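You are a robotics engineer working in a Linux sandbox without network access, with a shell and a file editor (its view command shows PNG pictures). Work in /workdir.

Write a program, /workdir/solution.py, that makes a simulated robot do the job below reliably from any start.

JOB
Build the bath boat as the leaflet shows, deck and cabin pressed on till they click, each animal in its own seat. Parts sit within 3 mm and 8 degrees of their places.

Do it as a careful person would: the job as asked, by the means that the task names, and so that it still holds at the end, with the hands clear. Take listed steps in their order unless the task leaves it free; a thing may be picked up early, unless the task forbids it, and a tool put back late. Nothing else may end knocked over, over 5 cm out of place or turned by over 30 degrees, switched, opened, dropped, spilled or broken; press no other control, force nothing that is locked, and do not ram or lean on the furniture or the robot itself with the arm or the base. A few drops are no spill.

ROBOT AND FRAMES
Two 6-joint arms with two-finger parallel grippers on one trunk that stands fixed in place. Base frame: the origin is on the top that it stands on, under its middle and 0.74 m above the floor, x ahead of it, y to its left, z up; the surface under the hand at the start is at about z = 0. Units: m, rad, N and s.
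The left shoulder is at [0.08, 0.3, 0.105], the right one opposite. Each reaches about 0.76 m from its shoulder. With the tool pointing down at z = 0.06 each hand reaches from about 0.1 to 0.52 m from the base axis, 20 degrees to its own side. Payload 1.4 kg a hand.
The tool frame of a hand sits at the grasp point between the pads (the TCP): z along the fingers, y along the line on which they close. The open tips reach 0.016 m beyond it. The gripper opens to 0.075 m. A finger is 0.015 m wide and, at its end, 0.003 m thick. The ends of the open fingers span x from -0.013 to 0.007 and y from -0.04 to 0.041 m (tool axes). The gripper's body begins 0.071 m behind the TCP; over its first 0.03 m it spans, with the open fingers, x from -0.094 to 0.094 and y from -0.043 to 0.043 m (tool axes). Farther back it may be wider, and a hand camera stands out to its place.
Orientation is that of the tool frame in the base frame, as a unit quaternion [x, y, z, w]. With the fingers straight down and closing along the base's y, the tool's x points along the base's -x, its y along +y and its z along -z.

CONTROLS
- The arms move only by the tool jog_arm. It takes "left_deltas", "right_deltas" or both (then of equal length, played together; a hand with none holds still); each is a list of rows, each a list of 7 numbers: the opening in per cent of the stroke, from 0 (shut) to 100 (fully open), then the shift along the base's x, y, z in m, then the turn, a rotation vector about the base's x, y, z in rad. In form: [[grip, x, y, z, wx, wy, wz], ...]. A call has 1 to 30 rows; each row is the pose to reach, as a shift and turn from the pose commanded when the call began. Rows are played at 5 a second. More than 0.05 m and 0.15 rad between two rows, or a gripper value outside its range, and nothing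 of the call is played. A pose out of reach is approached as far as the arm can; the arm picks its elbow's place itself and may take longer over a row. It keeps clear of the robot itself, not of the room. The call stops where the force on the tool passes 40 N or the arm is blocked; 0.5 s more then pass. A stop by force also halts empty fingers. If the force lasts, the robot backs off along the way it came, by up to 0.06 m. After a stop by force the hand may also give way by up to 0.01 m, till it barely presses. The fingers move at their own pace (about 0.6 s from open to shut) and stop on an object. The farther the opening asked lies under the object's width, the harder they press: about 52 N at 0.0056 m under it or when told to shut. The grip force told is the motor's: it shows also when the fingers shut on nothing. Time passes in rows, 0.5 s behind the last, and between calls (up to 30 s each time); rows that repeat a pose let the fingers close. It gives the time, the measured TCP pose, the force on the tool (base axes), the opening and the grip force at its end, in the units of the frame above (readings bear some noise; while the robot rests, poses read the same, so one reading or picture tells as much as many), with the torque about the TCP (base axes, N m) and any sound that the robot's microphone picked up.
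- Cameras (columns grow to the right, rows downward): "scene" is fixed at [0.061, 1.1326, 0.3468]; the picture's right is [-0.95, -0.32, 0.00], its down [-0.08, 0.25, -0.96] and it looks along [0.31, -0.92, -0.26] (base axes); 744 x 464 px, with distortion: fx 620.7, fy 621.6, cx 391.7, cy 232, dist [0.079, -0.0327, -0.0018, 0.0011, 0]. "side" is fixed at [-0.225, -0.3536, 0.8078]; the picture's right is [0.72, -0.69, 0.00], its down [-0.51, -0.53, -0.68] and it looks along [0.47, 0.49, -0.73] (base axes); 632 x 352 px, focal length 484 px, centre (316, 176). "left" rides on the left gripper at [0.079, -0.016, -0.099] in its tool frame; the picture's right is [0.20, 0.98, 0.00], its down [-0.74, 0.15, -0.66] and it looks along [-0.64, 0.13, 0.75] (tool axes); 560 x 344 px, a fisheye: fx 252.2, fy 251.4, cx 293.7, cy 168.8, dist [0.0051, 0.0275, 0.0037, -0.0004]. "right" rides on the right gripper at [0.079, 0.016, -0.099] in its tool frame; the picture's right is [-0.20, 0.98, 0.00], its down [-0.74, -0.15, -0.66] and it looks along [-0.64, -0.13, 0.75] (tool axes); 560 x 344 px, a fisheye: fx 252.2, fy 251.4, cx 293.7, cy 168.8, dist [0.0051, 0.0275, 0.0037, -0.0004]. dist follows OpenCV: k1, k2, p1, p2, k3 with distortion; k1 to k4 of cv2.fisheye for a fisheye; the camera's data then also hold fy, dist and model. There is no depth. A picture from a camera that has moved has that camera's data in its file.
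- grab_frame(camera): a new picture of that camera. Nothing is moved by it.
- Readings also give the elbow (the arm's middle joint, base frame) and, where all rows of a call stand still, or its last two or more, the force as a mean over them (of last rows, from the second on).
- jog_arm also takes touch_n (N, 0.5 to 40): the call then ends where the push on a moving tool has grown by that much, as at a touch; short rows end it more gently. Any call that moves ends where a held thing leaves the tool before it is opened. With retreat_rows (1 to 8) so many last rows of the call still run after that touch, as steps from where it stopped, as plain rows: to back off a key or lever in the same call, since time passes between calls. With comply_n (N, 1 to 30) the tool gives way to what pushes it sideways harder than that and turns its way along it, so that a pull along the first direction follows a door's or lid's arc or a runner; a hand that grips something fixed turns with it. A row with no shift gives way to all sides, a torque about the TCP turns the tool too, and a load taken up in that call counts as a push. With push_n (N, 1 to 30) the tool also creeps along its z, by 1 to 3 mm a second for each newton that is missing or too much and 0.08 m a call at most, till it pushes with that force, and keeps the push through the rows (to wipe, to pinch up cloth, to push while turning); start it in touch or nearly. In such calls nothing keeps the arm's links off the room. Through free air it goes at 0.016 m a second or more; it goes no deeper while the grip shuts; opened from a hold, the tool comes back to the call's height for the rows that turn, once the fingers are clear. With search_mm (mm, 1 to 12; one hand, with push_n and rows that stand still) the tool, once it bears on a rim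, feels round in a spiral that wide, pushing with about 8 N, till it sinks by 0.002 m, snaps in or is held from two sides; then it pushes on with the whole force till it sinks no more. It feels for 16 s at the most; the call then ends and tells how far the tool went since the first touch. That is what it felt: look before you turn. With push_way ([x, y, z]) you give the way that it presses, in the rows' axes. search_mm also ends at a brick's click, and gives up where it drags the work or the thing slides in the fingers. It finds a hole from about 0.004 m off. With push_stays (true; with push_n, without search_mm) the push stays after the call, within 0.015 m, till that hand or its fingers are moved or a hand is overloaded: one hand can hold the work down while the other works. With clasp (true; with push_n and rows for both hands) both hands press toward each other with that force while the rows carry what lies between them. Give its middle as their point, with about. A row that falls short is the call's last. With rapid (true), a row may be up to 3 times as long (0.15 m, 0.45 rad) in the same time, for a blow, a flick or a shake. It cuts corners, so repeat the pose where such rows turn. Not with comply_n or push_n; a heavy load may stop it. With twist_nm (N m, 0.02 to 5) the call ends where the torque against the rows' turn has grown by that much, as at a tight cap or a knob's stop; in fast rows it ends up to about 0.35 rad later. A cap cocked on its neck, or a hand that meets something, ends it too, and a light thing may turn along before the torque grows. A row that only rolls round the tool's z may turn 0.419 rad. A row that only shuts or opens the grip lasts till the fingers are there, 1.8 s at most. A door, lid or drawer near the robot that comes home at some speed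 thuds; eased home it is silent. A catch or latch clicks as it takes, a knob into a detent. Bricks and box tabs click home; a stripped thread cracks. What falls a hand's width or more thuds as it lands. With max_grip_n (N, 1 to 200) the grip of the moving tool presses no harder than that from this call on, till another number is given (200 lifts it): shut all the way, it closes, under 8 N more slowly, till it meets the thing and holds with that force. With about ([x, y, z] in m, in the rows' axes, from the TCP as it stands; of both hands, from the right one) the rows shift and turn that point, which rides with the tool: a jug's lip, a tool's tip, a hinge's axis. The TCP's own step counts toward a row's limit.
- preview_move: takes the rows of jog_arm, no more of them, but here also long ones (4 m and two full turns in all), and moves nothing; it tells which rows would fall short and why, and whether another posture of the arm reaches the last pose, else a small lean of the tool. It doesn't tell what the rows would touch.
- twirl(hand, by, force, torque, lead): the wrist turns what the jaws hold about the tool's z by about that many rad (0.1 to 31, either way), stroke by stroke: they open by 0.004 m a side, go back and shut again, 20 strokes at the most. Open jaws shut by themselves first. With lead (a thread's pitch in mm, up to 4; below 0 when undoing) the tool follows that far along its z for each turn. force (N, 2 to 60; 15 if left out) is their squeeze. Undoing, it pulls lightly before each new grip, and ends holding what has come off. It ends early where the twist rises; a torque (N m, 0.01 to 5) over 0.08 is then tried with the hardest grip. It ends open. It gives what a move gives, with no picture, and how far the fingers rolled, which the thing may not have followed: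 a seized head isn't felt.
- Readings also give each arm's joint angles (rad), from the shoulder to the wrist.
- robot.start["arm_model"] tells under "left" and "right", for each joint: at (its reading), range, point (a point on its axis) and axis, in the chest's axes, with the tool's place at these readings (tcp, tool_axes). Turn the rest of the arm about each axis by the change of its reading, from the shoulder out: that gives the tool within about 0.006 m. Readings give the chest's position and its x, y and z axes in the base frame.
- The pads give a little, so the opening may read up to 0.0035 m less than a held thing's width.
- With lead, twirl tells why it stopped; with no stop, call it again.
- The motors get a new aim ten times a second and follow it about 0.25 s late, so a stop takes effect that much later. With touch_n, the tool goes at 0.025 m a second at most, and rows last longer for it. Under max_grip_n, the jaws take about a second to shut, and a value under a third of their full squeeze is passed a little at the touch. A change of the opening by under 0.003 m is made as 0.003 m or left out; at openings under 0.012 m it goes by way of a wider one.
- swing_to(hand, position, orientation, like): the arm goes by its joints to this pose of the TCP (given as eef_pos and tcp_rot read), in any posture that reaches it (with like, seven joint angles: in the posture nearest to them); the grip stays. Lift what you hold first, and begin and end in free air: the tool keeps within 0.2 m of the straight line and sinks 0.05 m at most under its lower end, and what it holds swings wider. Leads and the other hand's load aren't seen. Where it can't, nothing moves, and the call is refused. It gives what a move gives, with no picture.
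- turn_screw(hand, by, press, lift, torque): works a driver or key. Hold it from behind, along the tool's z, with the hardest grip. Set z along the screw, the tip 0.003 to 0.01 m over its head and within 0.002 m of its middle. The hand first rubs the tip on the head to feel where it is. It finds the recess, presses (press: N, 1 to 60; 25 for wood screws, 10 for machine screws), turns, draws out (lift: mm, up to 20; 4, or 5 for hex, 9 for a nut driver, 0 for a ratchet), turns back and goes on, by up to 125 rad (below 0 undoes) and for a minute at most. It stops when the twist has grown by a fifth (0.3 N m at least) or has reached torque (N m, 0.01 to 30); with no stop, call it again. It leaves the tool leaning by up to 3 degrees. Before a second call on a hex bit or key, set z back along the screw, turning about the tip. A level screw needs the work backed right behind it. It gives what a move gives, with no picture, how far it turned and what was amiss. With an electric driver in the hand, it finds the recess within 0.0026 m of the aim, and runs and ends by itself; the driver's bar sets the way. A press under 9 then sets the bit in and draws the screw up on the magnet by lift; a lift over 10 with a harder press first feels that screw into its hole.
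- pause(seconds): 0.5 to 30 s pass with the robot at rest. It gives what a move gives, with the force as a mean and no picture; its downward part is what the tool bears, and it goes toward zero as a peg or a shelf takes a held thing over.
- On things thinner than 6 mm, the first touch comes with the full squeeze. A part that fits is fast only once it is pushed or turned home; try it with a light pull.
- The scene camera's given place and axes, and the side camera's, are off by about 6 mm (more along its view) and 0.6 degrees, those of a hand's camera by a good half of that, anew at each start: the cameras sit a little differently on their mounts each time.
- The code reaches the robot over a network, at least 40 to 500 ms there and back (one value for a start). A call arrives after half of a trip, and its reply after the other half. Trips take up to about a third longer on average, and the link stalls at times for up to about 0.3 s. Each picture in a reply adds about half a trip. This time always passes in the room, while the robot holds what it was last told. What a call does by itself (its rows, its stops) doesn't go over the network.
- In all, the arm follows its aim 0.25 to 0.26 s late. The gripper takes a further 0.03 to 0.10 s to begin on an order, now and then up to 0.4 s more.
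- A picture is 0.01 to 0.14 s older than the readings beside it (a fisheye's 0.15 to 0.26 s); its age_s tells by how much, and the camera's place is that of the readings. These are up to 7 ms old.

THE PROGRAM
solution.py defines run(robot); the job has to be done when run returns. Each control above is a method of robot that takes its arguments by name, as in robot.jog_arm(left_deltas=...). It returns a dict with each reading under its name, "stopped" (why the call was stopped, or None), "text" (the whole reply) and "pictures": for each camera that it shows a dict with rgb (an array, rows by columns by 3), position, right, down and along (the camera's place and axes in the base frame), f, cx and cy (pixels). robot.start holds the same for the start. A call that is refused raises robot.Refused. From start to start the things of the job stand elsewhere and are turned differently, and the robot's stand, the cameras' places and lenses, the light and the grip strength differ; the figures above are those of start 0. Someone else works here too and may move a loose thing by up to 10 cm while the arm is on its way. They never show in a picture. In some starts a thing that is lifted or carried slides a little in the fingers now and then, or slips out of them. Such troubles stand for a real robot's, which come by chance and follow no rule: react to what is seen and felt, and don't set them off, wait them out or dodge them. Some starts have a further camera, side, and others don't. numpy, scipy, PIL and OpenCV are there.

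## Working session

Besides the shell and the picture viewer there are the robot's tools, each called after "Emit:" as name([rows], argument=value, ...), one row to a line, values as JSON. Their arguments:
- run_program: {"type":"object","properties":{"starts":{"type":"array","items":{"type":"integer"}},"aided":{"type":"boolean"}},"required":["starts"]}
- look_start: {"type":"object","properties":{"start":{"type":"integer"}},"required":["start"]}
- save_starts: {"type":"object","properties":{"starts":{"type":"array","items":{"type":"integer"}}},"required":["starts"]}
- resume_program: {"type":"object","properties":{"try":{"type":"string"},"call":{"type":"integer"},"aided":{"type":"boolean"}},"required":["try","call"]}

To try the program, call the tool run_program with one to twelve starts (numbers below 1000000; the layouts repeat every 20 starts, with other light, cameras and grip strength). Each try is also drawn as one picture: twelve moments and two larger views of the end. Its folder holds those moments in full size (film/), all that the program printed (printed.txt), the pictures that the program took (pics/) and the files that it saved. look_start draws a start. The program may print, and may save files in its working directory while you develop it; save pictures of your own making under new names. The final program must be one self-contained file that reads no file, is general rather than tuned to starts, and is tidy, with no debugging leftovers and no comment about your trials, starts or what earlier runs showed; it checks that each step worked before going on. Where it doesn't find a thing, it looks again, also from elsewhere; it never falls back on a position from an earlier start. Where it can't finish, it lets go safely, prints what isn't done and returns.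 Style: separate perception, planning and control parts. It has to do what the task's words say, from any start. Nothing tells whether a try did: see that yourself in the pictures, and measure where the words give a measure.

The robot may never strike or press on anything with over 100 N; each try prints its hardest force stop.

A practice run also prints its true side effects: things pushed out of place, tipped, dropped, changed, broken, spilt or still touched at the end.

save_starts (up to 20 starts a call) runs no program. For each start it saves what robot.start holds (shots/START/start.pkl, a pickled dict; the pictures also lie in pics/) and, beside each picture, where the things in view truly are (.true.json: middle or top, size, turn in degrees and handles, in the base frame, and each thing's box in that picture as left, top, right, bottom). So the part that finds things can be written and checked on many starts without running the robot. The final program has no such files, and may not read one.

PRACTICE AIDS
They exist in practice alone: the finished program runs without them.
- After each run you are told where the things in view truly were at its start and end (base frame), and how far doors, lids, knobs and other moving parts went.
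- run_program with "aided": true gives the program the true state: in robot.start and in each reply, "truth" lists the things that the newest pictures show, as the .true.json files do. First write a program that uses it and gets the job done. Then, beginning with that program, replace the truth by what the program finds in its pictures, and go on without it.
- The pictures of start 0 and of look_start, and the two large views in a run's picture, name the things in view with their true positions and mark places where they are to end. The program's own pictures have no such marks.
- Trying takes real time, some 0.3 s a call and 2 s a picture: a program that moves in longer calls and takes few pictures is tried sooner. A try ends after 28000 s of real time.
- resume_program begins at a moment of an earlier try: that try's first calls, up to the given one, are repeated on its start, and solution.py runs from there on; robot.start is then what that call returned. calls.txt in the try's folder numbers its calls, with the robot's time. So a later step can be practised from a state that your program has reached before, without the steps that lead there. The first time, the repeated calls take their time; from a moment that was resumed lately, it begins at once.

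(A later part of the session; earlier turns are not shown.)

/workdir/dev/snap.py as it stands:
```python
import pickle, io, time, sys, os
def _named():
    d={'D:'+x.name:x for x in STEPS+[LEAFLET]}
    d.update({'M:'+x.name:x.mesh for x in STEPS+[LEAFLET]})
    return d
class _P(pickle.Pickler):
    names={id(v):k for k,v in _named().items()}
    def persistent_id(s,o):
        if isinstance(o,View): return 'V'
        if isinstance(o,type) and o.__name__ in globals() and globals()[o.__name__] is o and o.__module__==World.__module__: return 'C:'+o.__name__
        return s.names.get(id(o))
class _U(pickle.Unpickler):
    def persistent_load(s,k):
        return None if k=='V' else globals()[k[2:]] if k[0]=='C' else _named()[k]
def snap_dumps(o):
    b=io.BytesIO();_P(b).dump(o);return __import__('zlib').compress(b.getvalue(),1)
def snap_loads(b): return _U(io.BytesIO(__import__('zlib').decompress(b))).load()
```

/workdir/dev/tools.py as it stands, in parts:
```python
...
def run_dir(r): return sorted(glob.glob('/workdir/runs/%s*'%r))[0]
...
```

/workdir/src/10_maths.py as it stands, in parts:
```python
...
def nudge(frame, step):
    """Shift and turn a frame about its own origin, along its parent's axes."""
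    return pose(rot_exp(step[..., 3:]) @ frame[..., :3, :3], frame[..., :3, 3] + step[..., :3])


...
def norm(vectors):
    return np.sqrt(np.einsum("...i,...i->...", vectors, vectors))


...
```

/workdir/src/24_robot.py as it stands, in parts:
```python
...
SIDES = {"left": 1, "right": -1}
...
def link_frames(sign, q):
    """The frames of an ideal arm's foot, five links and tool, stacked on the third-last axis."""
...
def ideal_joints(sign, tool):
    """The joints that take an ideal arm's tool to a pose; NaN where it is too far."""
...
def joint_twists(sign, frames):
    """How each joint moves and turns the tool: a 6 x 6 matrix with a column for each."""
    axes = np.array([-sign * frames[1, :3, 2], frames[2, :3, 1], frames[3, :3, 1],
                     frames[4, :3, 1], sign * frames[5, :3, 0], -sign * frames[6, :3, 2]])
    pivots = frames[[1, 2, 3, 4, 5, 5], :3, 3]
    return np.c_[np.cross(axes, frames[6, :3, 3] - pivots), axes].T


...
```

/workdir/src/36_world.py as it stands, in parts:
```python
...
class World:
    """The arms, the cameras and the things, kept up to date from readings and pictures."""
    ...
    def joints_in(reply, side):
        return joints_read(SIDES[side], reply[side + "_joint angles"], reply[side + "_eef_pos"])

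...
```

View /workdir/dev/v/a.png

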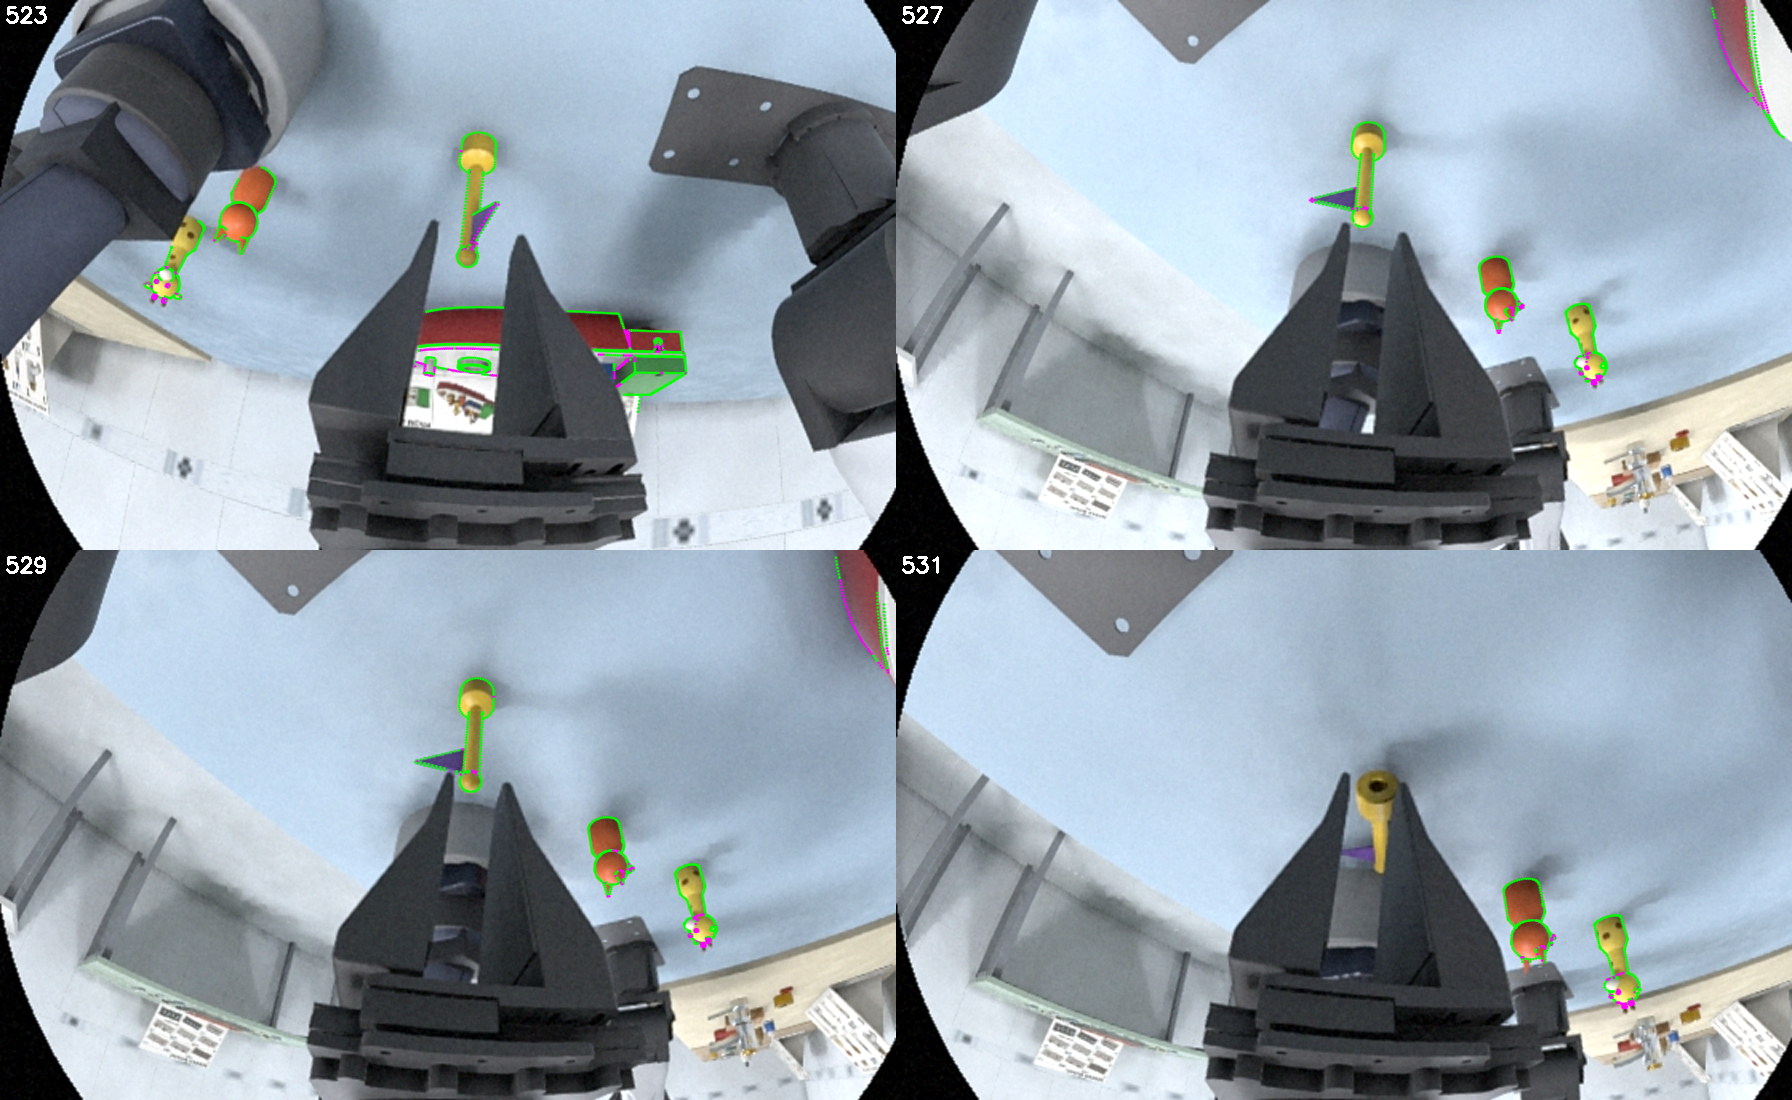

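```bash
cd /workdir; cat src/40_room.py src/22_shapes.py; grep -n "def \|^class " src/20_mesh.py src/10_maths.py
```

```text
# ======================================================================================
# Planning: clearance and paths
# ======================================================================================


def probes_on(mesh, spacing, margin, chosen=lambda points: slice(None)):
    """Small balls (x, y, z, radius) that cover a mesh. Spacing and margin are in mm."""
    points = mesh.skin(spacing * MM / 2)
    points = points[chosen(points)]
    first = np.unique((points / (spacing * MM)).round() + 0.0, axis=0, return_index=True)[1]
    return np.c_[points[first], np.full(len(first), margin * MM)]


def beads(start, end, radius):
    count = int(norm(np.subtract(end, start)) / radius) + 2
    return np.c_[np.linspace(start, end, count), np.full(count, radius)] * MM


LINK_PROBES = {2: beads((0, 0, 60), (0, 0, 264), 58),
               3: np.r_[beads((0, 0, 10), (20, 0, 50), 62), beads((70, 0, 60), (245, 0, 60), 52)],
               4: np.r_[beads((0, 0, 0), (0, 0, -70), 54), beads((40, 0, -74), (85, 0, -74), 50)]}
FINGER_PROBES = [np.r_[probes_on(mesh, 3, 0, lambda points: points[:, 2] > 0),
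                       probes_on(mesh, 6, 1, lambda points: np.abs(points[:, 2] + 0.013) < 0.013),
                       probes_on(mesh, 11, 3, lambda points: points[:, 2] < -0.026)] for mesh in FINGERS]
PALM_PROBES = probes_on(PALM, 22, 7)
TALLEST_PART = 0.075
JOINT_PACE = np.array([0.4, 0.4, 0.3, 0.2, 0.17, 0.08])  # about how far (m) each joint moves the hand


def finger_probes(width):
    return np.concatenate([probes + [0, sign * width / 2, 0, 0] for probes, sign in zip(FINGER_PROBES, BOTH)])


def hand_probes(arm, width):
    camera = beads((-10, -16 * arm.sign, -112), (87, -16 * arm.sign, -108), 19)
    return np.r_[finger_probes(width), PALM_PROBES, camera]


@functools.lru_cache(32)
def load_probes(mesh):
    return probes_on(mesh, 3 + mesh.radius / MM / 15, 1)


def gaps_to(mesh, frame, points, radii, within=0.03):
    """For each set of balls, the least gap to a body, which may have a frame for each set."""
    centre = carry(frame, mesh.middle[None])
    near = norm(points - centre) < mesh.radius + radii + within
    gaps = np.full(near.shape, within)
    if near.any():
        back = invert(frame)
        local = carry(back, points[near]) if frame.ndim == 2 else carry(back, points)[near]
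        gaps[near] = mesh.distance(local) - np.broadcast_to(radii, near.shape)[near]
    return np.minimum(gaps.min(-1), within)


class Room:
    """What one arm has to keep clear of, with its fingers open by `width` and perhaps a load."""

    def __init__(self, world, arm, width, load=None, without=()):
        self.arm, self.table = arm, world.table
        self.hand = hand_probes(arm, width)
        if load is not None:
            mesh, in_tool = load
            self.hand = np.r_[self.hand, np.c_[carry(in_tool, load_probes(mesh)[:, :3]), load_probes(mesh)[:, 3]]]
        self.bodies = [(thing.mesh, thing.frame, 0.025 * (thing is world.leaflet))
                       for thing in world.things if thing not in without and thing.root.parent is not arm]
        self.bodies += [(guess.mesh, guess.frame, 0.005) for guess in world.guesses if guess.evidence > 0.8]
        self.bodies += [(POST, np.eye(4), 0.015)]
        for other in world.arms.values():
            if other in without:
                self.bodies += [(SHOULDER_SPACE, other.links[0], 0.015)] * (other is not arm)
            elif other is not arm:
                self.avoid(other.links)

    @classmethod
    def as_it_is(cls, world, arm):
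        return cls(world, arm, arm.width, arm.held and (world.whole_mesh(arm.held), arm.held.local))

    def avoid(self, links):
        """Keep clear of the other arm with its links at these frames."""
        self.bodies += [(mesh, frame, 0.025) for mesh, frame in zip(LINKS, links)] + [(HAND_SPACE, links[6], 0.015)]

    def clearance(self, joints):
        """The least gap, up to 3 cm, between the arm and all else for each row of joint readings."""
        return np.concatenate([self._clearance(joints[k:k + 200]) for k in range(0, len(joints), 200)] or [[]])

    def _clearance(self, joints):
        links = self.arm.links_at(joints)
        hand = carry(links[:, 6], self.hand[:, :3])
        points = np.concatenate([hand] + [carry(links[:, k], probes[:, :3])
                                          for k, probes in LINK_PROBES.items()], 1)
        radii = np.concatenate([self.hand, *LINK_PROBES.values()])[:, 3]
        gaps = [np.min(points[..., 2] - radii, 1), np.min(self.table.before_wall(points) - radii, 1) - 0.02]
        low, high = points.min((0, 1)) - 0.12, points.max((0, 1)) + 0.12
        for mesh, frame, margin in self.bodies:
            middle = carry(frame, mesh.middle)
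            if norm(middle - np.clip(middle, low, high)) < mesh.radius:
                gaps.append(gaps_to(mesh, frame, points, radii + margin))
        front = self.hand[:, 2] > -0.13
        gaps += [gaps_to(LINKS[k], links[:, k], hand[:, front], self.hand[front, 3]) for k in range(4)]
        return np.min(gaps, 0)

    def heights(self, joints):
        tools = self.arm.links_at(joints)[:, 6]
        return np.min(tools[:, 2, :3] @ self.hand[:, :3].T, 1) + tools[:, 2, 3]

    def way_out(self, tool, way, gap):
        """How far the tool has to go one way from a pose to have that much room, or the most."""
        distances = np.arange(0, 0.09, 0.003)
        joints = self.arm.joints_for(pose(tool[:3, :3], tool[:3, 3] + np.outer(distances, way)))
        gaps = self.clearance(joints[np.logical_and.accumulate(np.isfinite(joints[:, 0]))])
        return distances[np.argmax(np.minimum(gaps, gap))] if len(gaps) else 0.0

    def route(self, start, goal, floor, margin):
        """Waypoints of a short path that keeps away from things and soon gets above `floor`, or None."""
        ends = np.array([start, goal])
        gaps, heights = np.minimum(self.clearance(ends), margin) - 0.003, self.heights(ends) - 0.01
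        if gaps[1] < -0.004:
            return None

        def passable(joints):
            away = norm((joints[:, None] - ends) * JOINT_PACE)
            return ((self.heights(joints) > np.minimum(floor, np.min(heights + 0.4 * away, 1)))
                    & (self.clearance(joints) > np.minimum(margin, np.min(gaps + 0.15 * away, 1))))

        nodes = np.r_[ends, detours(start, goal)]
        nodes = nodes[passable(nodes)]
        lengths = norm((nodes[:, None] - nodes) * JOINT_PACE) + 0.01
        checked = np.zeros(lengths.shape, bool)
        for _ in range(400):
            before = dijkstra(lengths, indices=1, return_predecessors=True)[1]
            if before[0] < 0:
                return None
            path = [0]
            while path[-1] != 1:
                path.append(before[path[-1]])
            leg = next((leg for leg in zip(path, path[1:]) if not checked[leg]), None)
            if leg is None:
                return nodes[path]
            checked[leg] = checked[leg[::-1]] = True
            if not passable(np.linspace(*nodes[list(leg)], int(lengths[leg] / 0.01) + 2)).all():
                lengths[leg] = lengths[leg[::-1]] = 0
        return None


def detours(start, goal, count=70):
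    """Postures to go by: along the straight way, but raised, drawn in or turned."""
    share = np.clip(RANDOM.uniform(-0.5, 1.5, (count, 1)), 0, 1)
    size = np.linspace(0.1, 1, count)[:, None]
    raised = RANDOM.random((count, 1)) * [0, -0.5, -0.5, 0.7, 0, 0]
    drawn_in = RANDOM.random((count, 1)) ** 2 * [0, -1, 1, 0, 0, 0]
    turned = RANDOM.standard_normal((count, 6)) * [0.15, 0, 0, 0.25, 0.2, 0.5] * size
    return np.clip(start + share * (goal - start) + size * (raised + drawn_in + turned), SAFE_LOW, SAFE_HIGH)
# ======================================================================================
# Models: the toy's parts, in mm; x points to the bow and z = 0 is a part's underside
# ======================================================================================

SEATS = {"lion": (64.1, 0), "giraffe": (22.1, 21.5), "fox": (22.1, -21.5)}
BOTH = (1, -1)


def hull_mesh():
    rim = mirrored([(-79, 45.5), (25, 45.5), (48, 44.2), (68, 41.6), (88, 36.6), (107, 28.5),
                    (122, 18.5), (132.1, 7.2)])
    keel = rim * [0.94, 0.84]
    keel[[0, -1], 0] = -71.7
    floor = inset(keel + (rim - keel) * 0.1, 2.5)
    cheek = [(-132.5, 19.4), (-78, 19.4), (-78, 40), (-101.6, 40), (-104, 35.9), (-104, 26.7),
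             (-111.1, 26.7), (-111.1, 35.9), (-113.5, 40), (-132.5, 40)]
    return Mesh([loft([at_height(keel, 0), at_height(rim, 40), at_height(inset(rim, 2.5), 40),
                       at_height(floor, 4.1)], RED),
                 hollow(centred(50, 24.5, 9.1), centred(45, 19.5, 9.1), 4.1, 10, RED)]
                + [upended(prism(cheek, s * 37.5, s * 44.5, RED)) for s in BOTH])


def deck_mesh():
    side = [(25, 45.9), (48, 44.6), (68, 42), (88, 37.1), (107, 29.1), (122, 19.4), (132.9, 7.1)]
    seat = [(15.3, 9.3), (15.3, 16), (12.6, 16), (12.6, 9.3)]
    return Mesh([prism(mirrored([(-78.9, 34.1), (-133, 34.1), (-133, 45.8)] + side), 5, 9.3, WHITE),
                 prism(centred(51.6, 39.4, -38.2), 9.3, 19.2, WHITE),
                 lathe([(4.8, 9.3), (4.8, 25.3)], WHITE, (107, 0, 0), 16)]
                + [lathe([(2.9, 9.3), (2.9, 23.2)], WHITE, (-107.1, s * 40, 0), 12) for s in BOTH]
                + [lathe(seat, WHITE, (x, y, 0), 24, True) for x, y in SEATS.values()],
                vague=[prism(inset(mirrored([(-78.9, 45.8)] + side), 5), 0, 5, WHITE)])


def ballast_mesh():
    outline = centred(43.2, 17)
    return Mesh([loft([at_height(outline, 0), at_height(outline, 15.8)], np.array([[MIRROR, MIRROR, STEEL]]).T)])


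def wheel_mesh():
    half = [(2.9, 44.6), (2.9, 36.8), (5.9, 36.8), (5.9, 21), (22.8, 21), (22.8, 18)]
    ends = [lathe([(r, s * y) for r, y in half], YELLOW, sides=28) for s in BOTH]
    paddles = lathe([(20, -18), (20, 18)], YELLOW)
    return Mesh([upended(end, (0, 0, 22.5)) for end in ends], [upended(paddles, (0, 0, 22.5))])


def hood_mesh():
    return Mesh([prism(centred(51.8, 91.9), 0, 15.6, GREEN)])


def cabin_mesh():
    holes = [((x, s * 23, 19.6), (x, s * 24.2, 19.6)) for x in (-17, 0, 17) for s in BOTH]
    holes += [((s * 29, y, 19.6), (s * 30.2, y, 19.6)) for y in (-10, 10) for s in BOTH]
    return Mesh([hollow(centred(59.8, 47.8), centred(53.6, 41.6), 0, 33.4, BLUE)]
                + [rod(*ends, (5.9, 5.9), GLASS, 12) for ends in holes])


def roof_mesh():
    return Mesh([prism(centred(67.8, 53.6), 6.6, 10.8, WHITE)]
                + [lathe([(r, 10.8), (r, 23.2)], WHITE, (x, 0, 0), 16)
                   for x, r in ((-22.1, 4.8), (0, 2.8), (22.1, 4.8))],
                vague=[prism(centred(53, 41), 0, 6.6, WHITE)])


def funnel_mesh():
    profile = [(8.75, 0), (8.75, 25.9), (9.25, 25.9), (9.25, 34), (5.2, 34), (5.2, 0)]
    return Mesh([lathe(profile, np.array([[RED] + [BLACK] * 4 + [RED]]).T, sides=24, tube=True)])


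def mast_mesh():
    return Mesh([lathe([(8.8, 0), (8.8, 13.5), (3.4, 18.4), (3.4, 66)], YELLOW),
                 ball((0, 0, 67.9), 4.5, YELLOW, 12),
                 upended(prism([(0, 46.9), (0, 64.9), (-24.8, 55.8)], -0.7, 0.7, PURPLE))])


def lifebuoy_mesh():
    stripes = np.where(np.arange(24) // 3 % 2, WHITE, ORANGE)
    return Mesh([placed(torus(10.8, 5, stripes), np.eye(3), (0, 0, 5))])


def animal(paint, neck, head, eye):
    return [lathe([(11.8, 0), (11.8, 19.5)] + neck, paint, sides=24),
            ball((0, 0, head), 12.05, paint)] + [ball(np.multiply(eye, (1, s, 1)), 1.4, BLACK, 6)
                                                 for s in BOTH]


def lion_mesh():
    return Mesh(animal(OCHRE, [(7.75, 26.5)], 35.7, (10.5, 4.9, 39.6))
                + [ball((10, 0, 32.7), (3.5, 5, 3.8), WHITE, 10), ball((13.2, 0, 34.8), 1.7, BLACK, 6),
                   placed(torus(12.5, 5, BROWN, 16, 8), rot_y(np.pi / 2), (-2, 0, 35.7))])


def fox_mesh():
    return Mesh(animal(ORANGE, [(7.75, 26.5)], 35.7, (10.5, 4.9, 39.6))
                + [rod((8, 0, 33.3), (17.9, 0, 32.9), (6.9, 1.2), WHITE, 10),
                   ball((18.4, 0, 32.9), 1.6, BLACK, 6), ball((10, 0, 13.2), (2.2, 5.5, 4), WHITE, 10)]
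                + [rod((0, s * 6.9, 44.8), (0, s * 8.9, 54.6), (3, 0.3), ORANGE) for s in BOTH])


def giraffe_mesh():
    solids = animal(LEMON, [(7.35, 27), (5.5, 50.6)], 57.6, (10.5, 4.9, 61.5))
    solids.append(ball((10, 0, 53.6), (7.2, 6.9, 5.5), WHITE, 10))
    for s in BOTH:
        solids += [ball((-0.9, s * 13.1, 63.7), (1.5, 3.5, 2), LEMON, 8),
                   rod((0, s * 3.5, 62), (0, s * 4.4, 72), (1.3, 1.8), BROWN, 6)]
    return Mesh(solids)


def leaflet_mesh():
    """The leaflet faces -x; it leans back on a stand."""
    board = [(-96.5, 0), (-93, 0), (59.5, 263), (56, 265)]
    return Mesh([upended(prism(board, -210, 210, PRINT))], spacing=6,
                vague=[upended(prism([(-90, 0), (96.5, 0), (96.5, 3), (-90, 3)], -210, 210, WHITE)),
                       upended(prism([(-90, 0), (50, 0), (0, 155)], -150, 150, WHITE))])


src/20_mesh.py:12:def loft(rings, paint, tube=False):
src/20_mesh.py:27:def at_height(outline, z):
src/20_mesh.py:31:def rectangle(x0, x1, y0, y1):
src/20_mesh.py:35:def centred(length, width, x=0.0):
src/20_mesh.py:39:def mirrored(half):
src/20_mesh.py:45:def inset(outline, distance):
src/20_mesh.py:51:def prism(outline, z0, z1, paint):
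src/20_mesh.py:72:def hollow(outer, inner, z0, z1, paint):
src/20_mesh.py:77:def lathe(profile, paint, at=(0, 0, 0), sides=20, tube=False):
src/20_mesh.py:84:def torus(radius, thickness, paint, sides=24, rounds=12):
src/20_mesh.py:90:def ball(centre, radii, paint, sides=16):
src/20_mesh.py:97:def placed(solid, rotation, position=(0, 0, 0)):
src/20_mesh.py:101:def upended(solid, position=(0, 0, 0)):
src/20_mesh.py:106:def rod(start, end, radii, paint, sides=8):
src/20_mesh.py:112:class Mesh:
src/20_mesh.py:115:    def __init__(self, solids, vague=(), spacing=2.0):
src/20_mesh.py:141:    def _sample_edges(self, spacing, definite):
src/20_mesh.py:157:    def outline_samples(self, eye):
src/20_mesh.py:162:    def cast(self, eye, rays):
src/20_mesh.py:187:    def _looks(self):
src/20_mesh.py:205:    def looks_from(self, eyes):
src/20_mesh.py:211:    def main_paints(self):
src/20_mesh.py:216:    def centre(self):
src/20_mesh.py:221:    def rests(self):
src/20_mesh.py:234:    def skin(self, spacing):
src/20_mesh.py:244:    def _field(self):
src/20_mesh.py:253:    def distance(self, points):
src/10_maths.py:11:def rot_about(axis, angle):
src/10_maths.py:24:def rot_exp(vector):
src/10_maths.py:28:def rot_log(matrix):
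src/10_maths.py:32:def pose(rotation=None, position=(0, 0, 0)):
src/10_maths.py:41:def shift(x=0.0, y=0.0, z=0.0):
src/10_maths.py:45:def invert(frame):
src/10_maths.py:50:def carry(frame, points):
src/10_maths.py:56:def nudge(frame, step):
src/10_maths.py:61:def difference(to, start):
src/10_maths.py:67:def lever(axes, arm):
src/10_maths.py:75:def spread(millimetres, degrees):
src/10_maths.py:81:def norm(vectors):
src/10_maths.py:85:def unit(vectors):
src/10_maths.py:90:def wrap(angle):
src/10_maths.py:94:def heading(frame):
src/10_maths.py:98:def turn_onto(a, b):
src/10_maths.py:106:def sphere_points(count):
src/10_maths.py:112:def root(covariance):
```

```bash
cd /workdir; sed -n 120,261p src/20_mesh.py; cat dev/load.py dev/t22.py
```

```text
                                       return_inverse=True)
            triangles = first[same.ravel()][triangles]
            real = np.all(triangles != np.roll(triangles, 1, 1), 1)
            triangles = triangles[real]
            if np.linalg.det(points[triangles] - points.mean(0)).sum() < 0:
                triangles = triangles[:, ::-1]
            faces.append(triangles + sum(map(len, corners)))
            corners.append(points * MM)
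            paints.append(paint[real])
            definite += [index < len(solids)] * len(triangles)
        self.corners, self.faces = np.concatenate(corners), np.concatenate(faces)
        self.paints = np.concatenate(paints)
        a, b, c = self.corners[self.faces].transpose(1, 0, 2)
        across = np.cross(b - a, c - a)
        self.normals, self.areas = unit(across), norm(across) / 2
        self.levels = np.sum(self.normals * a, 1)
        self.low, self.high = self.corners.min(0), self.corners.max(0)
        self.middle = (self.low + self.high) / 2
        self.radius = norm(self.corners - self.middle).max()
        self._sample_edges(spacing * MM, np.array(definite))

    def _sample_edges(self, spacing, definite):
        ends = np.sort(np.stack([self.faces, np.roll(self.faces, -1, 1)], -1).reshape(-1, 2), 1)
        order = np.lexsort(ends.T)
        ends, sides = ends[order][::2], (order // 3).reshape(-1, 2)
        bend = np.sum(self.normals[sides[:, 0]] * self.normals[sides[:, 1]], 1)
        border = self.paints[sides[:, 0]] != self.paints[sides[:, 1]]
        way = self.corners[ends[:, 1]] - self.corners[ends[:, 0]]
        wanted = ((bend < 0.9998) | border) & definite[sides[:, 0]]
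        counts = np.where(wanted, np.ceil(norm(way) / spacing), 0).astype(int)
        edge = np.repeat(np.arange(len(ends)), counts)
        share = (np.arange(len(edge)) - (np.cumsum(counts) - counts)[edge] + 0.5) / counts[edge]
        self.edge_points = self.corners[ends[edge, 0]] + way[edge] * share[:, None]
        self.edge_ways = way[edge] / counts[edge, None]
        self.edge_faces = sides[edge]
        self.edge_sharp = ((bend < 0.6) | border)[edge]

    def outline_samples(self, eye):
        """Indices of the edge points that are a crease or an outline as seen from `eye`."""
        front = (self.normals @ eye > self.levels)[self.edge_faces]
        return np.flatnonzero((front[:, 0] != front[:, 1]) | (front[:, 0] & self.edge_sharp))

    def cast(self, eye, rays):
        """Distance and paint of the first face that each unit ray from `eye` meets."""
        depth, paint = np.full(len(rays), np.inf), np.full(len(rays), TABLE)
        offset = self.middle - eye
        reach = offset @ offset - self.radius ** 2
        near = np.flatnonzero(rays @ offset > math.sqrt(reach) if reach > 0 else depth > 0)
        if len(near) == 0:
            return depth, paint
        front = np.flatnonzero(self.normals @ eye > self.levels + 1e-9)
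        corners = self.corners[self.faces[front]] - eye
        walls = unit(np.cross(np.roll(corners, -1, 1), corners)).astype(np.float32)
        walls = np.ascontiguousarray(walls.transpose(1, 2, 0))
        for begin in range(0, len(near) if len(front) else 0, 512):
            chunk = near[begin:begin + 512]
            some = rays[chunk].astype(np.float32)
            inside = np.minimum(np.minimum(some @ walls[0], some @ walls[1]), some @ walls[2])
            ray, face = np.divmod(np.flatnonzero(inside > -1e-7), len(front))
            ray, face = chunk[ray], front[face]
            far = ((self.levels[face] - self.normals[face] @ eye)
                   / np.minimum(np.sum(self.normals[face] * rays[ray], 1), -1e-9))
            order = np.argsort(-far)
            depth[ray[order]], paint[ray[order]] = far[order], self.paints[face[order]]
        return depth, paint

    def _looks(self):
        looks, gap = [], 2.5 * MM + 0.04 * self.radius
        for direction in VIEWPOINTS:
            axes = turn_onto(UP, direction)
            flat = (self.corners - self.middle) @ axes[:, :2]
            low, size = flat.min(0) - 2 * gap, np.ptp(flat, axis=0) + 4 * gap
            grid = low + size * (np.arange(1100)[:, None] * [0.754878, 0.569840] % 1)
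            eye, rays = self.middle + direction, unit(grid @ axes[:, :2].T - direction)
            depth, paint = self.cast(eye, rays)
            hits = np.flatnonzero(np.isfinite(depth))
            apart, nearest = cKDTree(grid[hits]).query(grid)
            beside = np.flatnonzero((apart > gap) & (apart < 2 * gap))
            chosen = np.r_[np.resize(hits, INNER_POINTS), np.resize(beside, OUTER_POINTS)]
            source = hits[nearest[chosen]]
            looks.append((eye + rays[chosen] * depth[source, None], paint[source],
                          size.prod() * len(hits) / len(rays)))
        return [np.array(column) for column in zip(*looks)]

    def looks_from(self, eyes):
        """For each eye: points on the mesh and then beside it, their paints, and its seen area."""
        nearest = np.argmax((eyes - self.middle) @ VIEWPOINTS.T, -1)
        return [column[nearest] for column in self._looks]

    def main_paints(self):
        shares = np.bincount(self._looks[1].ravel()) / self._looks[1].size
        return [paint for paint in np.flatnonzero(shares > 0.15) if paint != MIRROR]

    def centre(self):
        """The centre of mass, were the mesh a thin shell."""
        return self.areas @ self.corners[self.faces].mean(1) / self.areas.sum()

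    def rests(self):
        """Poses in which the mesh can lie on level ground; the first is upright."""
        planes = ConvexHull(self.corners - self.centre).equations
        downs, heights = planes[:, :3], -planes[:, 3]
        lowest = np.where(downs @ downs.T > 0.95, heights, np.inf).min(1)
        rests = [np.eye(4)]
        for k in np.argsort(heights):
            tipping = np.max((self.corners - self.centre) @ unit(downs[k] + 0.1 * VIEWPOINTS).T, 0)
            steady = heights[k] < min(lowest[k], tipping.min()) + 0.3 * MM
            if steady and all(rest[2, :3] @ downs[k] > -0.87 for rest in rests):
                rests.append(pose(turn_onto(downs[k], -UP), UP * (heights[k] + downs[k] @ self.centre)))
        return np.array(rests)

    def skin(self, spacing):
        """Points that cover the whole surface, no farther apart than `spacing`."""
        points = [self.corners]
        for a, b, c in self.corners[self.faces]:
            u = np.linspace(0, 1, int(max(norm(b - a), norm(c - a)) / spacing) + 2)[:, None, None]
            v = np.linspace(0, 1, int(norm(c - b) / spacing) + 2)[:, None]
            points.append((a + u * (b - a + v * (c - b))).reshape(-1, 3))
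        return np.concatenate(points)

    def _field(self):
        cell = max(0.7 * MM, self.radius / 140)
        low = self.low - FIELD_MARGIN * cell
        size = np.ceil((self.high - self.low) / cell).astype(int) + 2 * FIELD_MARGIN + 1
        solid = np.zeros(size, bool)
        solid[tuple(np.round((self.skin(0.8 * cell) - low) / cell).astype(int).T)] = True
        empty = ~ndimage.binary_fill_holes(solid)
        return low, cell, ndimage.distance_transform_edt(empty).astype(np.float32)

    def distance(self, points):
        """How far points lie from the solid at least; zero inside it."""
        low, cell, field = self._field
        at = (points - low) / cell
        within = np.clip(at, 0, np.array(field.shape) - 1)
        index, beyond = (within + 0.5).astype(np.intp), norm(at - within)
        near = field[index[..., 0], index[..., 1], index[..., 2]]
        return cell * np.sqrt(near ** 2 + beyond * (beyond + 2 * FIELD_MARGIN))

import os
os.environ.setdefault('OPENBLAS_NUM_THREADS','1')
import pickle,json,glob,time,sys
def _load(*files):
    for f in files: exec(compile(open(f if f[0]=='/' else '/workdir/'+f).read(),f,'exec'),globals())
_load(*sorted(glob.glob('/workdir/src/*.py')))
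np.set_printoptions(precision=4,suppress=True,linewidth=170)
_load('dev/tools.py','dev/snap.py')
from load import *
for i in map(int,sys.argv[1:]):
    w=true_world(i);print('== layout',i,[round(float(norm(w.parts['hull'].frame[:2,3]-a.foot[:2,3])),2) for a in w.arms.values()])
    for d in STEPS[1:]:
        p=w.parts[d.name];out=[];t=time.time()
        if not p.found: print(d.name,'not in truth')
        for k in range(4 if p.found else 0):
            h=plan_hop(w,p);out.append(hop_text(w,p,h))
            if h is None or h.site is None: break
            p.put(None,h.site,lying(1,1))
        p.put(w.parts[d.base],shift(*np.array(d.seat)*MM),lying(1,1));p.found=True
        print('%-12s %.1fs '%(d.name,time.time()-t),' | '.join(out),flush=True)
```

```bash
cd /workdir; cat dev/snap.py dev/tools.py | cut -c1-260; sed -n 75,159p src/32_belief.py
```

```text
import pickle, io, time, sys, os
def _named():
    d={'D:'+x.name:x for x in STEPS+[LEAFLET]}
    d.update({'M:'+x.name:x.mesh for x in STEPS+[LEAFLET]})
    return d
class _P(pickle.Pickler):
    names={id(v):k for k,v in _named().items()}
    def persistent_id(s,o):
        if isinstance(o,View): return 'V'
        if isinstance(o,type) and o.__name__ in globals() and globals()[o.__name__] is o and o.__module__==World.__module__: return 'C:'+o.__name__
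        return s.names.get(id(o))
class _U(pickle.Unpickler):
    def persistent_load(s,k):
        return None if k=='V' else globals()[k[2:]] if k[0]=='C' else _named()[k]
def snap_dumps(o):
    b=io.BytesIO();_P(b).dump(o);return __import__('zlib').compress(b.getvalue(),1)
def snap_loads(b): return _U(io.BytesIO(__import__('zlib').decompress(b))).load()
TRUE_NAME={'hull':'boat hull','ballast':'ballast weight','wheel':'paddle wheel','deck':'boat deck','hood':'wheel hood','cabin':'boat cabin','roof':'cabin roof','aft funnel':'boat funnel','fore funnel':'boat funnel','mast':'flag mast','lifebuoy':'toy lifebuoy',
TRUE_OFF={'mast':-8.5,'lion':1,'fox':4,'giraffe':3}
def true_frame(name,t):
    R=rot_z(np.radians(t['yaw']+(90 if name=='leaflet' else 0)))
    return pose(R,np.array([*t['centre'][:2],t['centre'][2]-t['size'][2]/2])-R[:,0]*TRUE_OFF.get(name,0)*MM)
def true_frames(things):
    out={};things=list(things)
    for n,tn in TRUE_NAME.items():
        for t in things:
            if t['name']==tn: out[n]=true_frame(n,t);things.remove(t);break
    return out
def shot_truth(i):
    T={}
    for f in glob.glob(f'/workdir/shots/{i}/pics/*.true.json'):
        for t in json.load(open(f))['things']: T[(t['name'],tuple(t['centre']))]=t
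    out=true_frames([t for k,t in sorted(T.items())])
    for f in out.values(): f[2,3]=0
    return out
def shot_start(i): return pickle.load(open(f'/workdir/shots/{i}/start.pkl','rb'))
def canvas(v,scale=1):
    im=np.clip(255*(v.colour*np.array([112,130,146])/190.)**.8,0,255).astype(np.uint8)[:,:,::-1]
    return cv2.resize(im,None,fx=scale,fy=scale,interpolation=cv2.INTER_CUBIC)
def overlay(v,bodies,idx=None,scale=3):
    im=canvas(v,scale)
    for i in (range(len(bodies)) if idx is None else idx):
        e=Edges(v,bodies,i,2,most=3000);r,w,_,_=e.pull(invert(v.pose)@bodies[i][1],.8)
        for u,ww in zip(e.pixels,w/e.weights): cv2.circle(im,tuple(((u+.5)*scale*16-8).round().astype(int)),10,(0,255,0) if ww>.3 else (255,0,255),-1,cv2.LINE_AA,4)
    return im
def tile(ims,cols):
    ims=list(ims)
    while len(ims)%cols: ims.append(ims[0]*0)
    return np.vstack([np.hstack(ims[k:k+cols]) for k in range(0,len(ims),cols)])
def show6(d): return '[%.1f %.1f %.1f | %.1f %.1f %.1f]'%(*(d[:3]/MM),*(d[3:]/DEG))
def part_errors(w,T,names=None):
    out=[]
    for n,p in w.parts.items():
        if names and n not in names: continue
        if not p.root.found: out.append(n+':--');continue
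        c=[k for k in T if k.split()[-1]==n.split()[-1]]
        if not c: continue
        f=p.frame;k=min(c,key=lambda k:norm(T[k][:2,3]-f[:2,3]));tu=p.design.turns
        d=(f[:3,3]-T[k][:3,3])/MM;a=wrap((heading(f)-heading(T[k]))*tu)/tu/DEG if tu else 0
        out.append('%s(%.0f,%.0f;%.0f)'%(n.split()[-1][:4],d[0],d[1],a))
    return ' '.join(out)
def true_world(i):
    s=shot_start(i);w=World(s);T=shot_truth(i)
    for n,f in T.items():
        t=w.leaflet if n=='leaflet' else w.parts[n];t.put(None,f,lying(1,1));t.found=True
    pts=np.array([f[:2,3] for n,f in T.items()]+[(0.06,.3),(0.06,-.3),(0,0)])
    pts=(pts[:,None]+rot_z(np.arange(8)*np.pi/4)[:,:2,0]*.08).reshape(-1,2)
    w.table.sides=ConvexHull(pts).equations
    if 'leaflet' in T:
        n=T['leaflet'][:3,0];w.table.wall=np.r_[n,-n@T['leaflet'][:3,3]-.11]
    return w
def hop_text(w,p,h):
    if h is None: return 'NONE'
    g=grasps_of(p.design);t=p.frame@g.tools[h.pick]
    return '%s w%.0f tilt%.0f r%.2f c%.1f%s'%(h.arm.side[0],g.widths[h.pick]/MM,np.degrees(np.arccos(-t[2,2])),norm(t[:2,3]-h.arm.foot[:2,3]),h.cost,'' if h.site is None else ' via(%.2f,%.2f)'%tuple(h.site[:2,3]))
def run_dir(r): return sorted(glob.glob('/workdir/runs/%s*'%r))[0]
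def snap(r,n,cam='*'):
    from PIL import Image
    f=sorted(glob.glob(run_dir(r)+'/snap/%03d_%s.pkl'%(n,cam)))[0];w,name,pic,truth=snap_loads(open(f,'rb').read())
    w.table.points=TableMap().points;pic['rgb']=np.array(Image.open(pic_file(r,n,name)).convert('RGB'));return w,name,pic,truth
def snaps(r): return sorted({int(os.path.basename(f).split('_')[0]) for f in glob.glob(run_dir(r)+'/snap/*.pkl')})
def crop_at(im,uv,size):
    x,y=np.clip((np.array(uv)-size/2).astype(int),0,[im.shape[1]-size,im.shape[0]-size]);return im[y:y+size,x:x+size].copy()
def pic_file(r,n,name):
    if n==0: return run_dir(r)+'/pics/000_%s.png'%name
    fs=sorted(glob.glob(run_dir(r)+'/pics/*.png'),key=lambda f:int(os.path.basename(f).split('_')[0]))
    ns=[k for k in snaps(r) if k];return fs[len(fs)-len(ns)+ns.index(n)]
def note(*a): print('   ',*a,flush=True)
    def hand_to(self, parent, noise):
        """Ride on another parent from now on, without moving."""
        above = np.eye(4) if parent is None else parent.frame
        jacobian = lever(above[:3, :3].T, np.zeros(3)) @ self.jacobian_against(parent)
        self.belief.restate(self.span, jacobian, noise)
        self.parent, self.local = parent, invert(above) @ self.frame

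    def loosen(self, noise):
        """Allow for a movement whose covariance is given in the room's axes."""
        axes = np.eye(3) if self.parent is None else self.parent.frame[:3, :3]
        back = lever(axes.T, np.zeros(3))
        self.belief.cov[self.span, self.span] += back @ noise @ back.T

    def constrain(self, other, rows, values, errors):
        """Take in that, as seen from another frame, this one is off by a step with rows @ step = values."""
        information = np.diag(np.asarray(errors) ** -2.0)
        self.belief.update(rows @ self.jacobian_against(other), information, information @ values)


class ArmModel:
    """Where an arm truly is for given motor readings; its frame is that of the tool.

    Its errors are the foot's pose, each joint's zero, each joint's yield under the arm's weight,
    and a slop of the tool that changes with the posture.
    """

    FOOT, ZERO, YIELD, SLOP = (slice(6 * k, 6 * k + 6) for k in range(4))
    USUAL = np.r_[10, 0, -3, 0, -15, 0, 0, 7, 0, 45, 0, 0, 0, 0.8, 0, 10, 14, 0, np.zeros(6)] / 1000
    DOUBT = np.r_[10, 6, 5, 10, 15, 10, 10, 12, 12, 40, 35, 50, 0, 1, 1, 5, 6, 0,
                  0.5, 0.5, 0.5, 2.5, 2.5, 2.5] / 1000
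    BACKLASH = np.array([-3.2, -1.2, -0.2, -0.6, -0.9, -0.9]) / 1000

    def __init__(self, belief, side, joints, width):
        self.belief, self.side, self.sign = belief, side, SIDES[side]
        self.errors = self.USUAL.copy()
        self.span = belief.enrol(self, np.diag(self.DOUBT ** 2))
        self.joints, self.drive, self.width = joints, np.zeros(6), width
        self.held, self.grip = None, 0.0  # the part between the fingers, and their opening on it
        self.correct(0)

    def correct(self, step):
        self.errors = self.errors + step
        self.foot = nudge(shift(*foot_of(self.sign)[:2, 3]), self.errors[self.FOOT])
        self.placing = self.foot @ shift(*-foot_of(self.sign)[:2, 3])
        self.torques = gravity_torques(self.sign, self.joints)
        self.bend = self.bend_at(self.torques, self.drive)
        self.links = self.placing @ link_frames(self.sign, self.joints + self.bend)
        self.frame = nudge(self.links[6], self.errors[self.SLOP])

    def bend_at(self, torques, drive):
        return self.errors[self.ZERO] + self.errors[self.YIELD] * torques + self.BACKLASH * drive

    def jacobian(self):
        twists = joint_twists(self.sign, self.links)
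        result = np.zeros((6, len(self.belief.cov)))
        result[:, self.span] = np.c_[lever(np.eye(3), self.frame[:3, 3] - self.foot[:3, 3]),
                                     twists, twists * self.torques, np.eye(6)]
        return result

    def read(self, joints, drive):
        """Take new readings, with the way in which each motor is being driven (-1 to 1)."""
        kept = math.exp(-norm(joints - self.joints) / 0.5 - norm(drive - self.drive) / 25)
        slop = slice(self.span.stop - 6, self.span.stop)
        self.belief.restate(slop, kept * np.eye(len(self.belief.cov))[slop],
                            (1 - kept ** 2) * np.diag(self.DOUBT[self.SLOP] ** 2))
        self.errors[self.SLOP] *= kept
        self.joints, self.drive = joints, drive
        self.correct(0)

    def links_at(self, joints):
        """The true frames of the links and the tool for other readings, or a stack of them."""
        return self.placing @ link_frames(self.sign, joints + self.bend)

    def joints_for(self, tool):
        """The readings at which the tool has a pose, or a stack of them; NaN out of reach."""
        joints = ideal_joints(self.sign, invert(self.placing) @ tool) - self.bend
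        return np.where(np.all((joints > JOINT_LOW) & (joints < JOINT_HIGH), -1)[..., None],
                        joints, np.nan)

    def fine_joints_for(self, tool, drive):
        """The same for one pose, with the yield and the backlash that the arm will have there."""
        bare = nudge(tool, -self.errors[self.SLOP])
        true = ideal_joints(self.sign, invert(self.placing) @ bare)
        return true - self.bend_at(gravity_torques(self.sign, true - self.bend), drive)
```

```bash
cd /workdir/dev; cat > t26.py <<'E'
# joint stiffness from pressing calls
from load import *
L=pickle.load(open(run_dir(sys.argv[1])+'/log.pkl','rb'))
cmd={};X=[];Y=[]
prev={}
for n,name,kw,r in L:
    if name!='jog_arm': continue
    s=list(kw)[0].split('_')[0];sg=SIDES[s];q=World.joints_in(r,s)
    fr=link_frames(sg,q);J=joint_twists(sg,fr)
    w=np.r_[r.get(s+'_mean force',r[s+'_wrist_force']),r[s+'_wrist_torque']];tau=J.T@w
    d=np.array(kw[s+'_deltas'][-1][1:])
    if s not in cmd: cmd[s]=fr[6]
    else: cmd[s]=nudge(cmd[s],d)
    qc=ideal_joints(sg,cmd[s])
    if s in prev and len(kw[s+'_deltas'])<=6 and prev[s][0]==n-1 and w[2]>5 and abs(norm(d[:3])-.004)<.001:
        dq=np.linalg.solve(J,d)-(q-prev[s][1]);X.append(dq);Y.append(tau-prev[s][2])
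        if len(sys.argv)>2: print(n,s[0],w.round(2),(dq*1000).round(1),(tau-prev[s][2]).round(2))
    prev[s]=(n,q,tau)
X,Y=np.array(X),np.array(Y);print(len(X),-(X*Y).sum(0)/(X*X).sum(0),-Y.sum(0)/X.sum(0))
E
python3 t26.py 014 v | tail -45
```

```text
215 r [ 1.37  1.71 10.3  -0.54  0.17 -0.06] [ 0.6  5.1  4.9 -5.1  2.8  0.2] [-0.17 -0.46 -0.19  0.07  0.02 -0.02]
216 r [ 0.94  1.4  10.88 -0.56  0.2  -0.05] [ 0.1  1.4 11.5 -9.1  2.1 -0. ] [ 0.15 -0.29 -0.1   0.06 -0.08  0.03]
217 r [ 0.77  0.59 11.95 -0.54  0.24 -0.03] [ 1.6  5.5  3.7 -3.3  3.8  0.1] [-0.09 -0.58 -0.25  0.03 -0.05  0.02]
233 r [ 2.15  4.16  6.47 -0.28  0.07 -0.05] [ 0.1  9.  -3.   0.9 -0.   0. ] [-0.08 -0.87 -0.68 -0.23 -0.03  0.01]
234 r [ 1.44  3.17  6.51 -0.28  0.02 -0.08] [-0.   4.   6.7 -7.   0.   0.1] [ 0.09 -0.04  0.18  0.23  0.01  0.02]
235 r [ 1.68  3.23  7.86 -0.33  0.03 -0.07] [ 0.2  5.6  3.2 -3.1  2.   0.1] [-0.1  -0.69 -0.49 -0.14  0.01 -0.02]
236 r [ 1.25  1.86  7.94 -0.36  0.13 -0.09] [ 0.   2.9  8.8 -8.4 -0.   0. ] [-0.13  0.04  0.31  0.36 -0.03  0.1 ]
237 r [ 0.86  0.78  7.86 -0.38  0.09 -0.06] [ 0.7  6.4  1.9 -2.4  2.8  0.1] [-0.03  0.05  0.24  0.24  0.03 -0.03]
238 r [ 1.11  1.5  10.41 -0.54  0.18 -0.06] [ 0.7  7.5 -0.1 -0.4  2.2 -1. ] [ 0.05 -1.22 -0.92 -0.28 -0.06  0.03]
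239 r [ 1.09  1.39 11.13 -0.53  0.24 -0.05] [ 0.3  4.3  5.6 -4.   2.   0. ] [-0.01 -0.38 -0.24 -0.05 -0.06  0.03]
266 r [ 2.74  5.15  5.31 -0.21  0.01 -0.03] [  0.2   1.4  11.6 -10.   -0.1   0. ] [ 0.12 -0.34 -0.17  0.   -0.03 -0.01]
267 r [ 1.91  4.49  5.9  -0.28  0.05 -0.08] [ 1.   8.9 -3.1  1.1  2.7  0.1] [ 0.22 -0.24  0.03  0.22 -0.07  0.1 ]
268 r [ 2.12  3.91  6.95 -0.34  0.1  -0.05] [ 0.   2.7  7.5 -7.4  2.   0. ] [-0.22 -0.5  -0.24  0.05  0.02 -0.01]
269 r [ 1.64  3.1   7.5  -0.31  0.08 -0.05] [ 0.9  6.7  0.7 -1.7  2.3  0. ] [ 0.05 -0.33 -0.07  0.1  -0.03  0.01]
270 r [ 1.7   2.87  8.63 -0.38  0.13 -0.1 ] [-0.2  3.1  8.5 -7.9  0.   0.1] [-0.14 -0.54 -0.3  -0.01  0.02  0.06]
271 r [ 0.92  1.89  8.12 -0.4   0.14 -0.07] [ 0.4 11.6 -8.1  5.6  0.9  0. ] [ 0.19  0.31  0.43  0.33 -0.06  0.02]
272 r [ 1.19  2.15  9.95 -0.49  0.18 -0.05] [ 0.4  6.9  1.3 -1.8  1.9  0.1] [-0.06 -0.91 -0.66 -0.2  -0.02 -0.01]
273 r [ 1.06  1.05 10.49 -0.54  0.2  -0.03] [  0.6  -0.   13.9 -11.3   2.2  -0. ] [-0.18 -0.24  0.05  0.2   0.03  0.  ]
334 r [ 2.67  5.64  5.27 -0.22  0.05 -0.09] [ 0.3  6.5  2.  -3.   1.9 -0. ] [-0.08 -0.55 -0.3  -0.03 -0.01  0.02]
335 r [ 2.02  4.68  6.04 -0.29  0.05 -0.04] [-0.1  9.8 -5.4  3.1  0.   0. ] [ 0.15 -0.36 -0.03  0.22 -0.06 -0.02]
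336 r [ 1.76  4.04  6.77 -0.31  0.06 -0.04] [-0.2  8.  -2.3  0.8  0.   0.1] [-0.02 -0.38 -0.13  0.08 -0.01  0.01]
337 r [ 2.05  3.63  7.26 -0.32  0.11 -0.09] [ 0.2  3.8  7.2 -6.5  1.  -0.1] [-0.3  -0.24 -0.12  0.02  0.06  0.06]
338 r [ 1.67  2.94  7.96 -0.4   0.14 -0.08] [-0.2  6.7  1.2 -1.9  0.   0.1] [ 0.04 -0.3  -0.04  0.16 -0.02  0.02]
339 r [ 1.36  2.45  9.12 -0.44  0.09 -0.07] [ 0.3  5.   4.6 -4.1  1.9  0.1] [ 0.05 -0.63 -0.32 -0.01  0.   -0.03]
340 r [ 1.48  1.88  9.7  -0.5   0.19 -0.11] [ 1.4  5.6  3.2 -3.1  3.9  0. ] [-0.24 -0.22 -0.04  0.12  0.02  0.09]
341 r [ 1.15  1.32 10.81 -0.54  0.18 -0.02] [-0.4  3.3  7.6 -6.4  0.1  0. ] [ 0.12 -0.58 -0.27  0.03 -0.07 -0.07]
387 l [ 1.35 -0.75  8.88 -0.16  0.21 -0.06] [ -1.7   3.   10.8 -12.2  -4.2  -2. ] [ 0.11 -0.63 -0.65  0.02 -0.01 -0.05]
388 l [ 1.42 -1.62 12.1  -0.22  0.25 -0.03] [-4.  12.   0.5 -2.7 -6.6 -0.8] [ 0.19 -0.84 -0.9  -0.08 -0.03  0.02]
389 l [ 0.86 -1.81 14.87 -0.27  0.3  -0.01] [  0.6   8.3   6.7 -10.   -3.5  -0.2] [ 0.09 -0.68 -0.52  0.14 -0.    0.04]
390 l [ 0.28 -1.59 17.7  -0.33  0.36  0.03] [ -0.3   4.6  10.  -12.8  -1.9   0.2] [-0.04 -0.69 -0.46  0.21  0.04  0.06]
391 l [ 0.23 -1.14 19.81 -0.39  0.44 -0.01] [-2.   7.6  7.2 -9.6 -1.9 -0.1] [-0.07 -0.5  -0.39  0.11  0.07 -0.04]
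392 l [-0.93 -0.93 21.16 -0.42  0.47 -0.06] [  0.    7.1   7.9 -10.4  -1.9   0.1] [ 0.11 -0.31 -0.01  0.27 -0.04 -0.  ]
393 l [-0.66 -0.56 24.29 -0.51  0.64 -0.06] [-0.9  6.   6.5 -8.7 -1.7  0.2] [-0.13 -0.71 -0.66  0.11  0.07 -0.02]
394 l [-1.55 -1.04 25.88 -0.52  0.61 -0.04] [ -1.8   3.4   5.6 -11.6  -6.1  -2.1] [ 0.2  -0.4  -0.23  0.13 -0.03  0.05]
395 l [-2.01 -0.99 27.16 -0.43  0.65 -0.09] [-2.   1.   4.6 -9.1 -4.3  0.2] [ 0.08 -0.21 -0.06  0.22  0.1  -0.04]
396 l [-1.76 -2.08 29.8  -0.28  0.68 -0.07] [ -0.3   1.7  10.3 -12.8  -1.9  -0.1] [ 0.24 -0.59 -0.72 -0.04  0.12 -0.01]
397 l [-1.8  -2.66 32.17 -0.23  0.78  0.  ] [ -1.5   4.7   9.7 -12.6  -3.2   0.2] [ 0.09 -0.5  -0.53  0.07  0.04  0.05]
407 l [ 1.14 -1.26  8.52  0.08  0.14 -0.03] [ -1.9   2.5  11.2 -13.3  -5.6  -2. ] [ 0.1  -0.8  -0.71  0.14  0.08 -0.01]
408 l [ 1.33 -2.28 12.44 -0.02  0.22 -0.03] [  0.2   3.8   9.3 -11.6  -3.1   0.2] [ 0.25 -1.02 -1.08 -0.08 -0.06 -0.02]
409 l [ 0.66 -1.96 14.35 -0.05  0.21 -0.02] [ -2.4   5.    8.5 -10.7  -4.8  -1.9] [-0.03 -0.5  -0.26  0.18  0.07  0.03]
410 l [-0.11 -1.75 16.27 -0.07  0.23  0.  ] [-1.1 10.2  3.8 -5.3 -2.5  0. ] [ 0.   -0.47 -0.24  0.19  0.04  0.05]
411 l [-0.39 -1.98 18.94 -0.18  0.35 -0.05] [-2.3  7.9  6.1 -8.8 -3.8 -2. ] [ 0.14 -0.64 -0.56  0.09 -0.07 -0.05]
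412 l [ 1.11 -2.   22.12 -0.28  0.94  0.09] [  0.2   2.5  10.9 -14.4   0.   -0. ] [-0.29 -0.4  -0.65  0.2  -0.11  0.05]
520 l [0.71 0.49 6.38 0.12 0.06 0.02] [ -1.3   5.6  10.2 -14.9  -1.6   1.1] [ 0.08 -0.54 -0.95 -0.12  0.01  0.01]
54 [31.7253 72.2859 44.0162  6.6034  5.2497 -4.2179] [50.1316 90.7158 63.7111 10.3562 -7.4771 43.7822]
```

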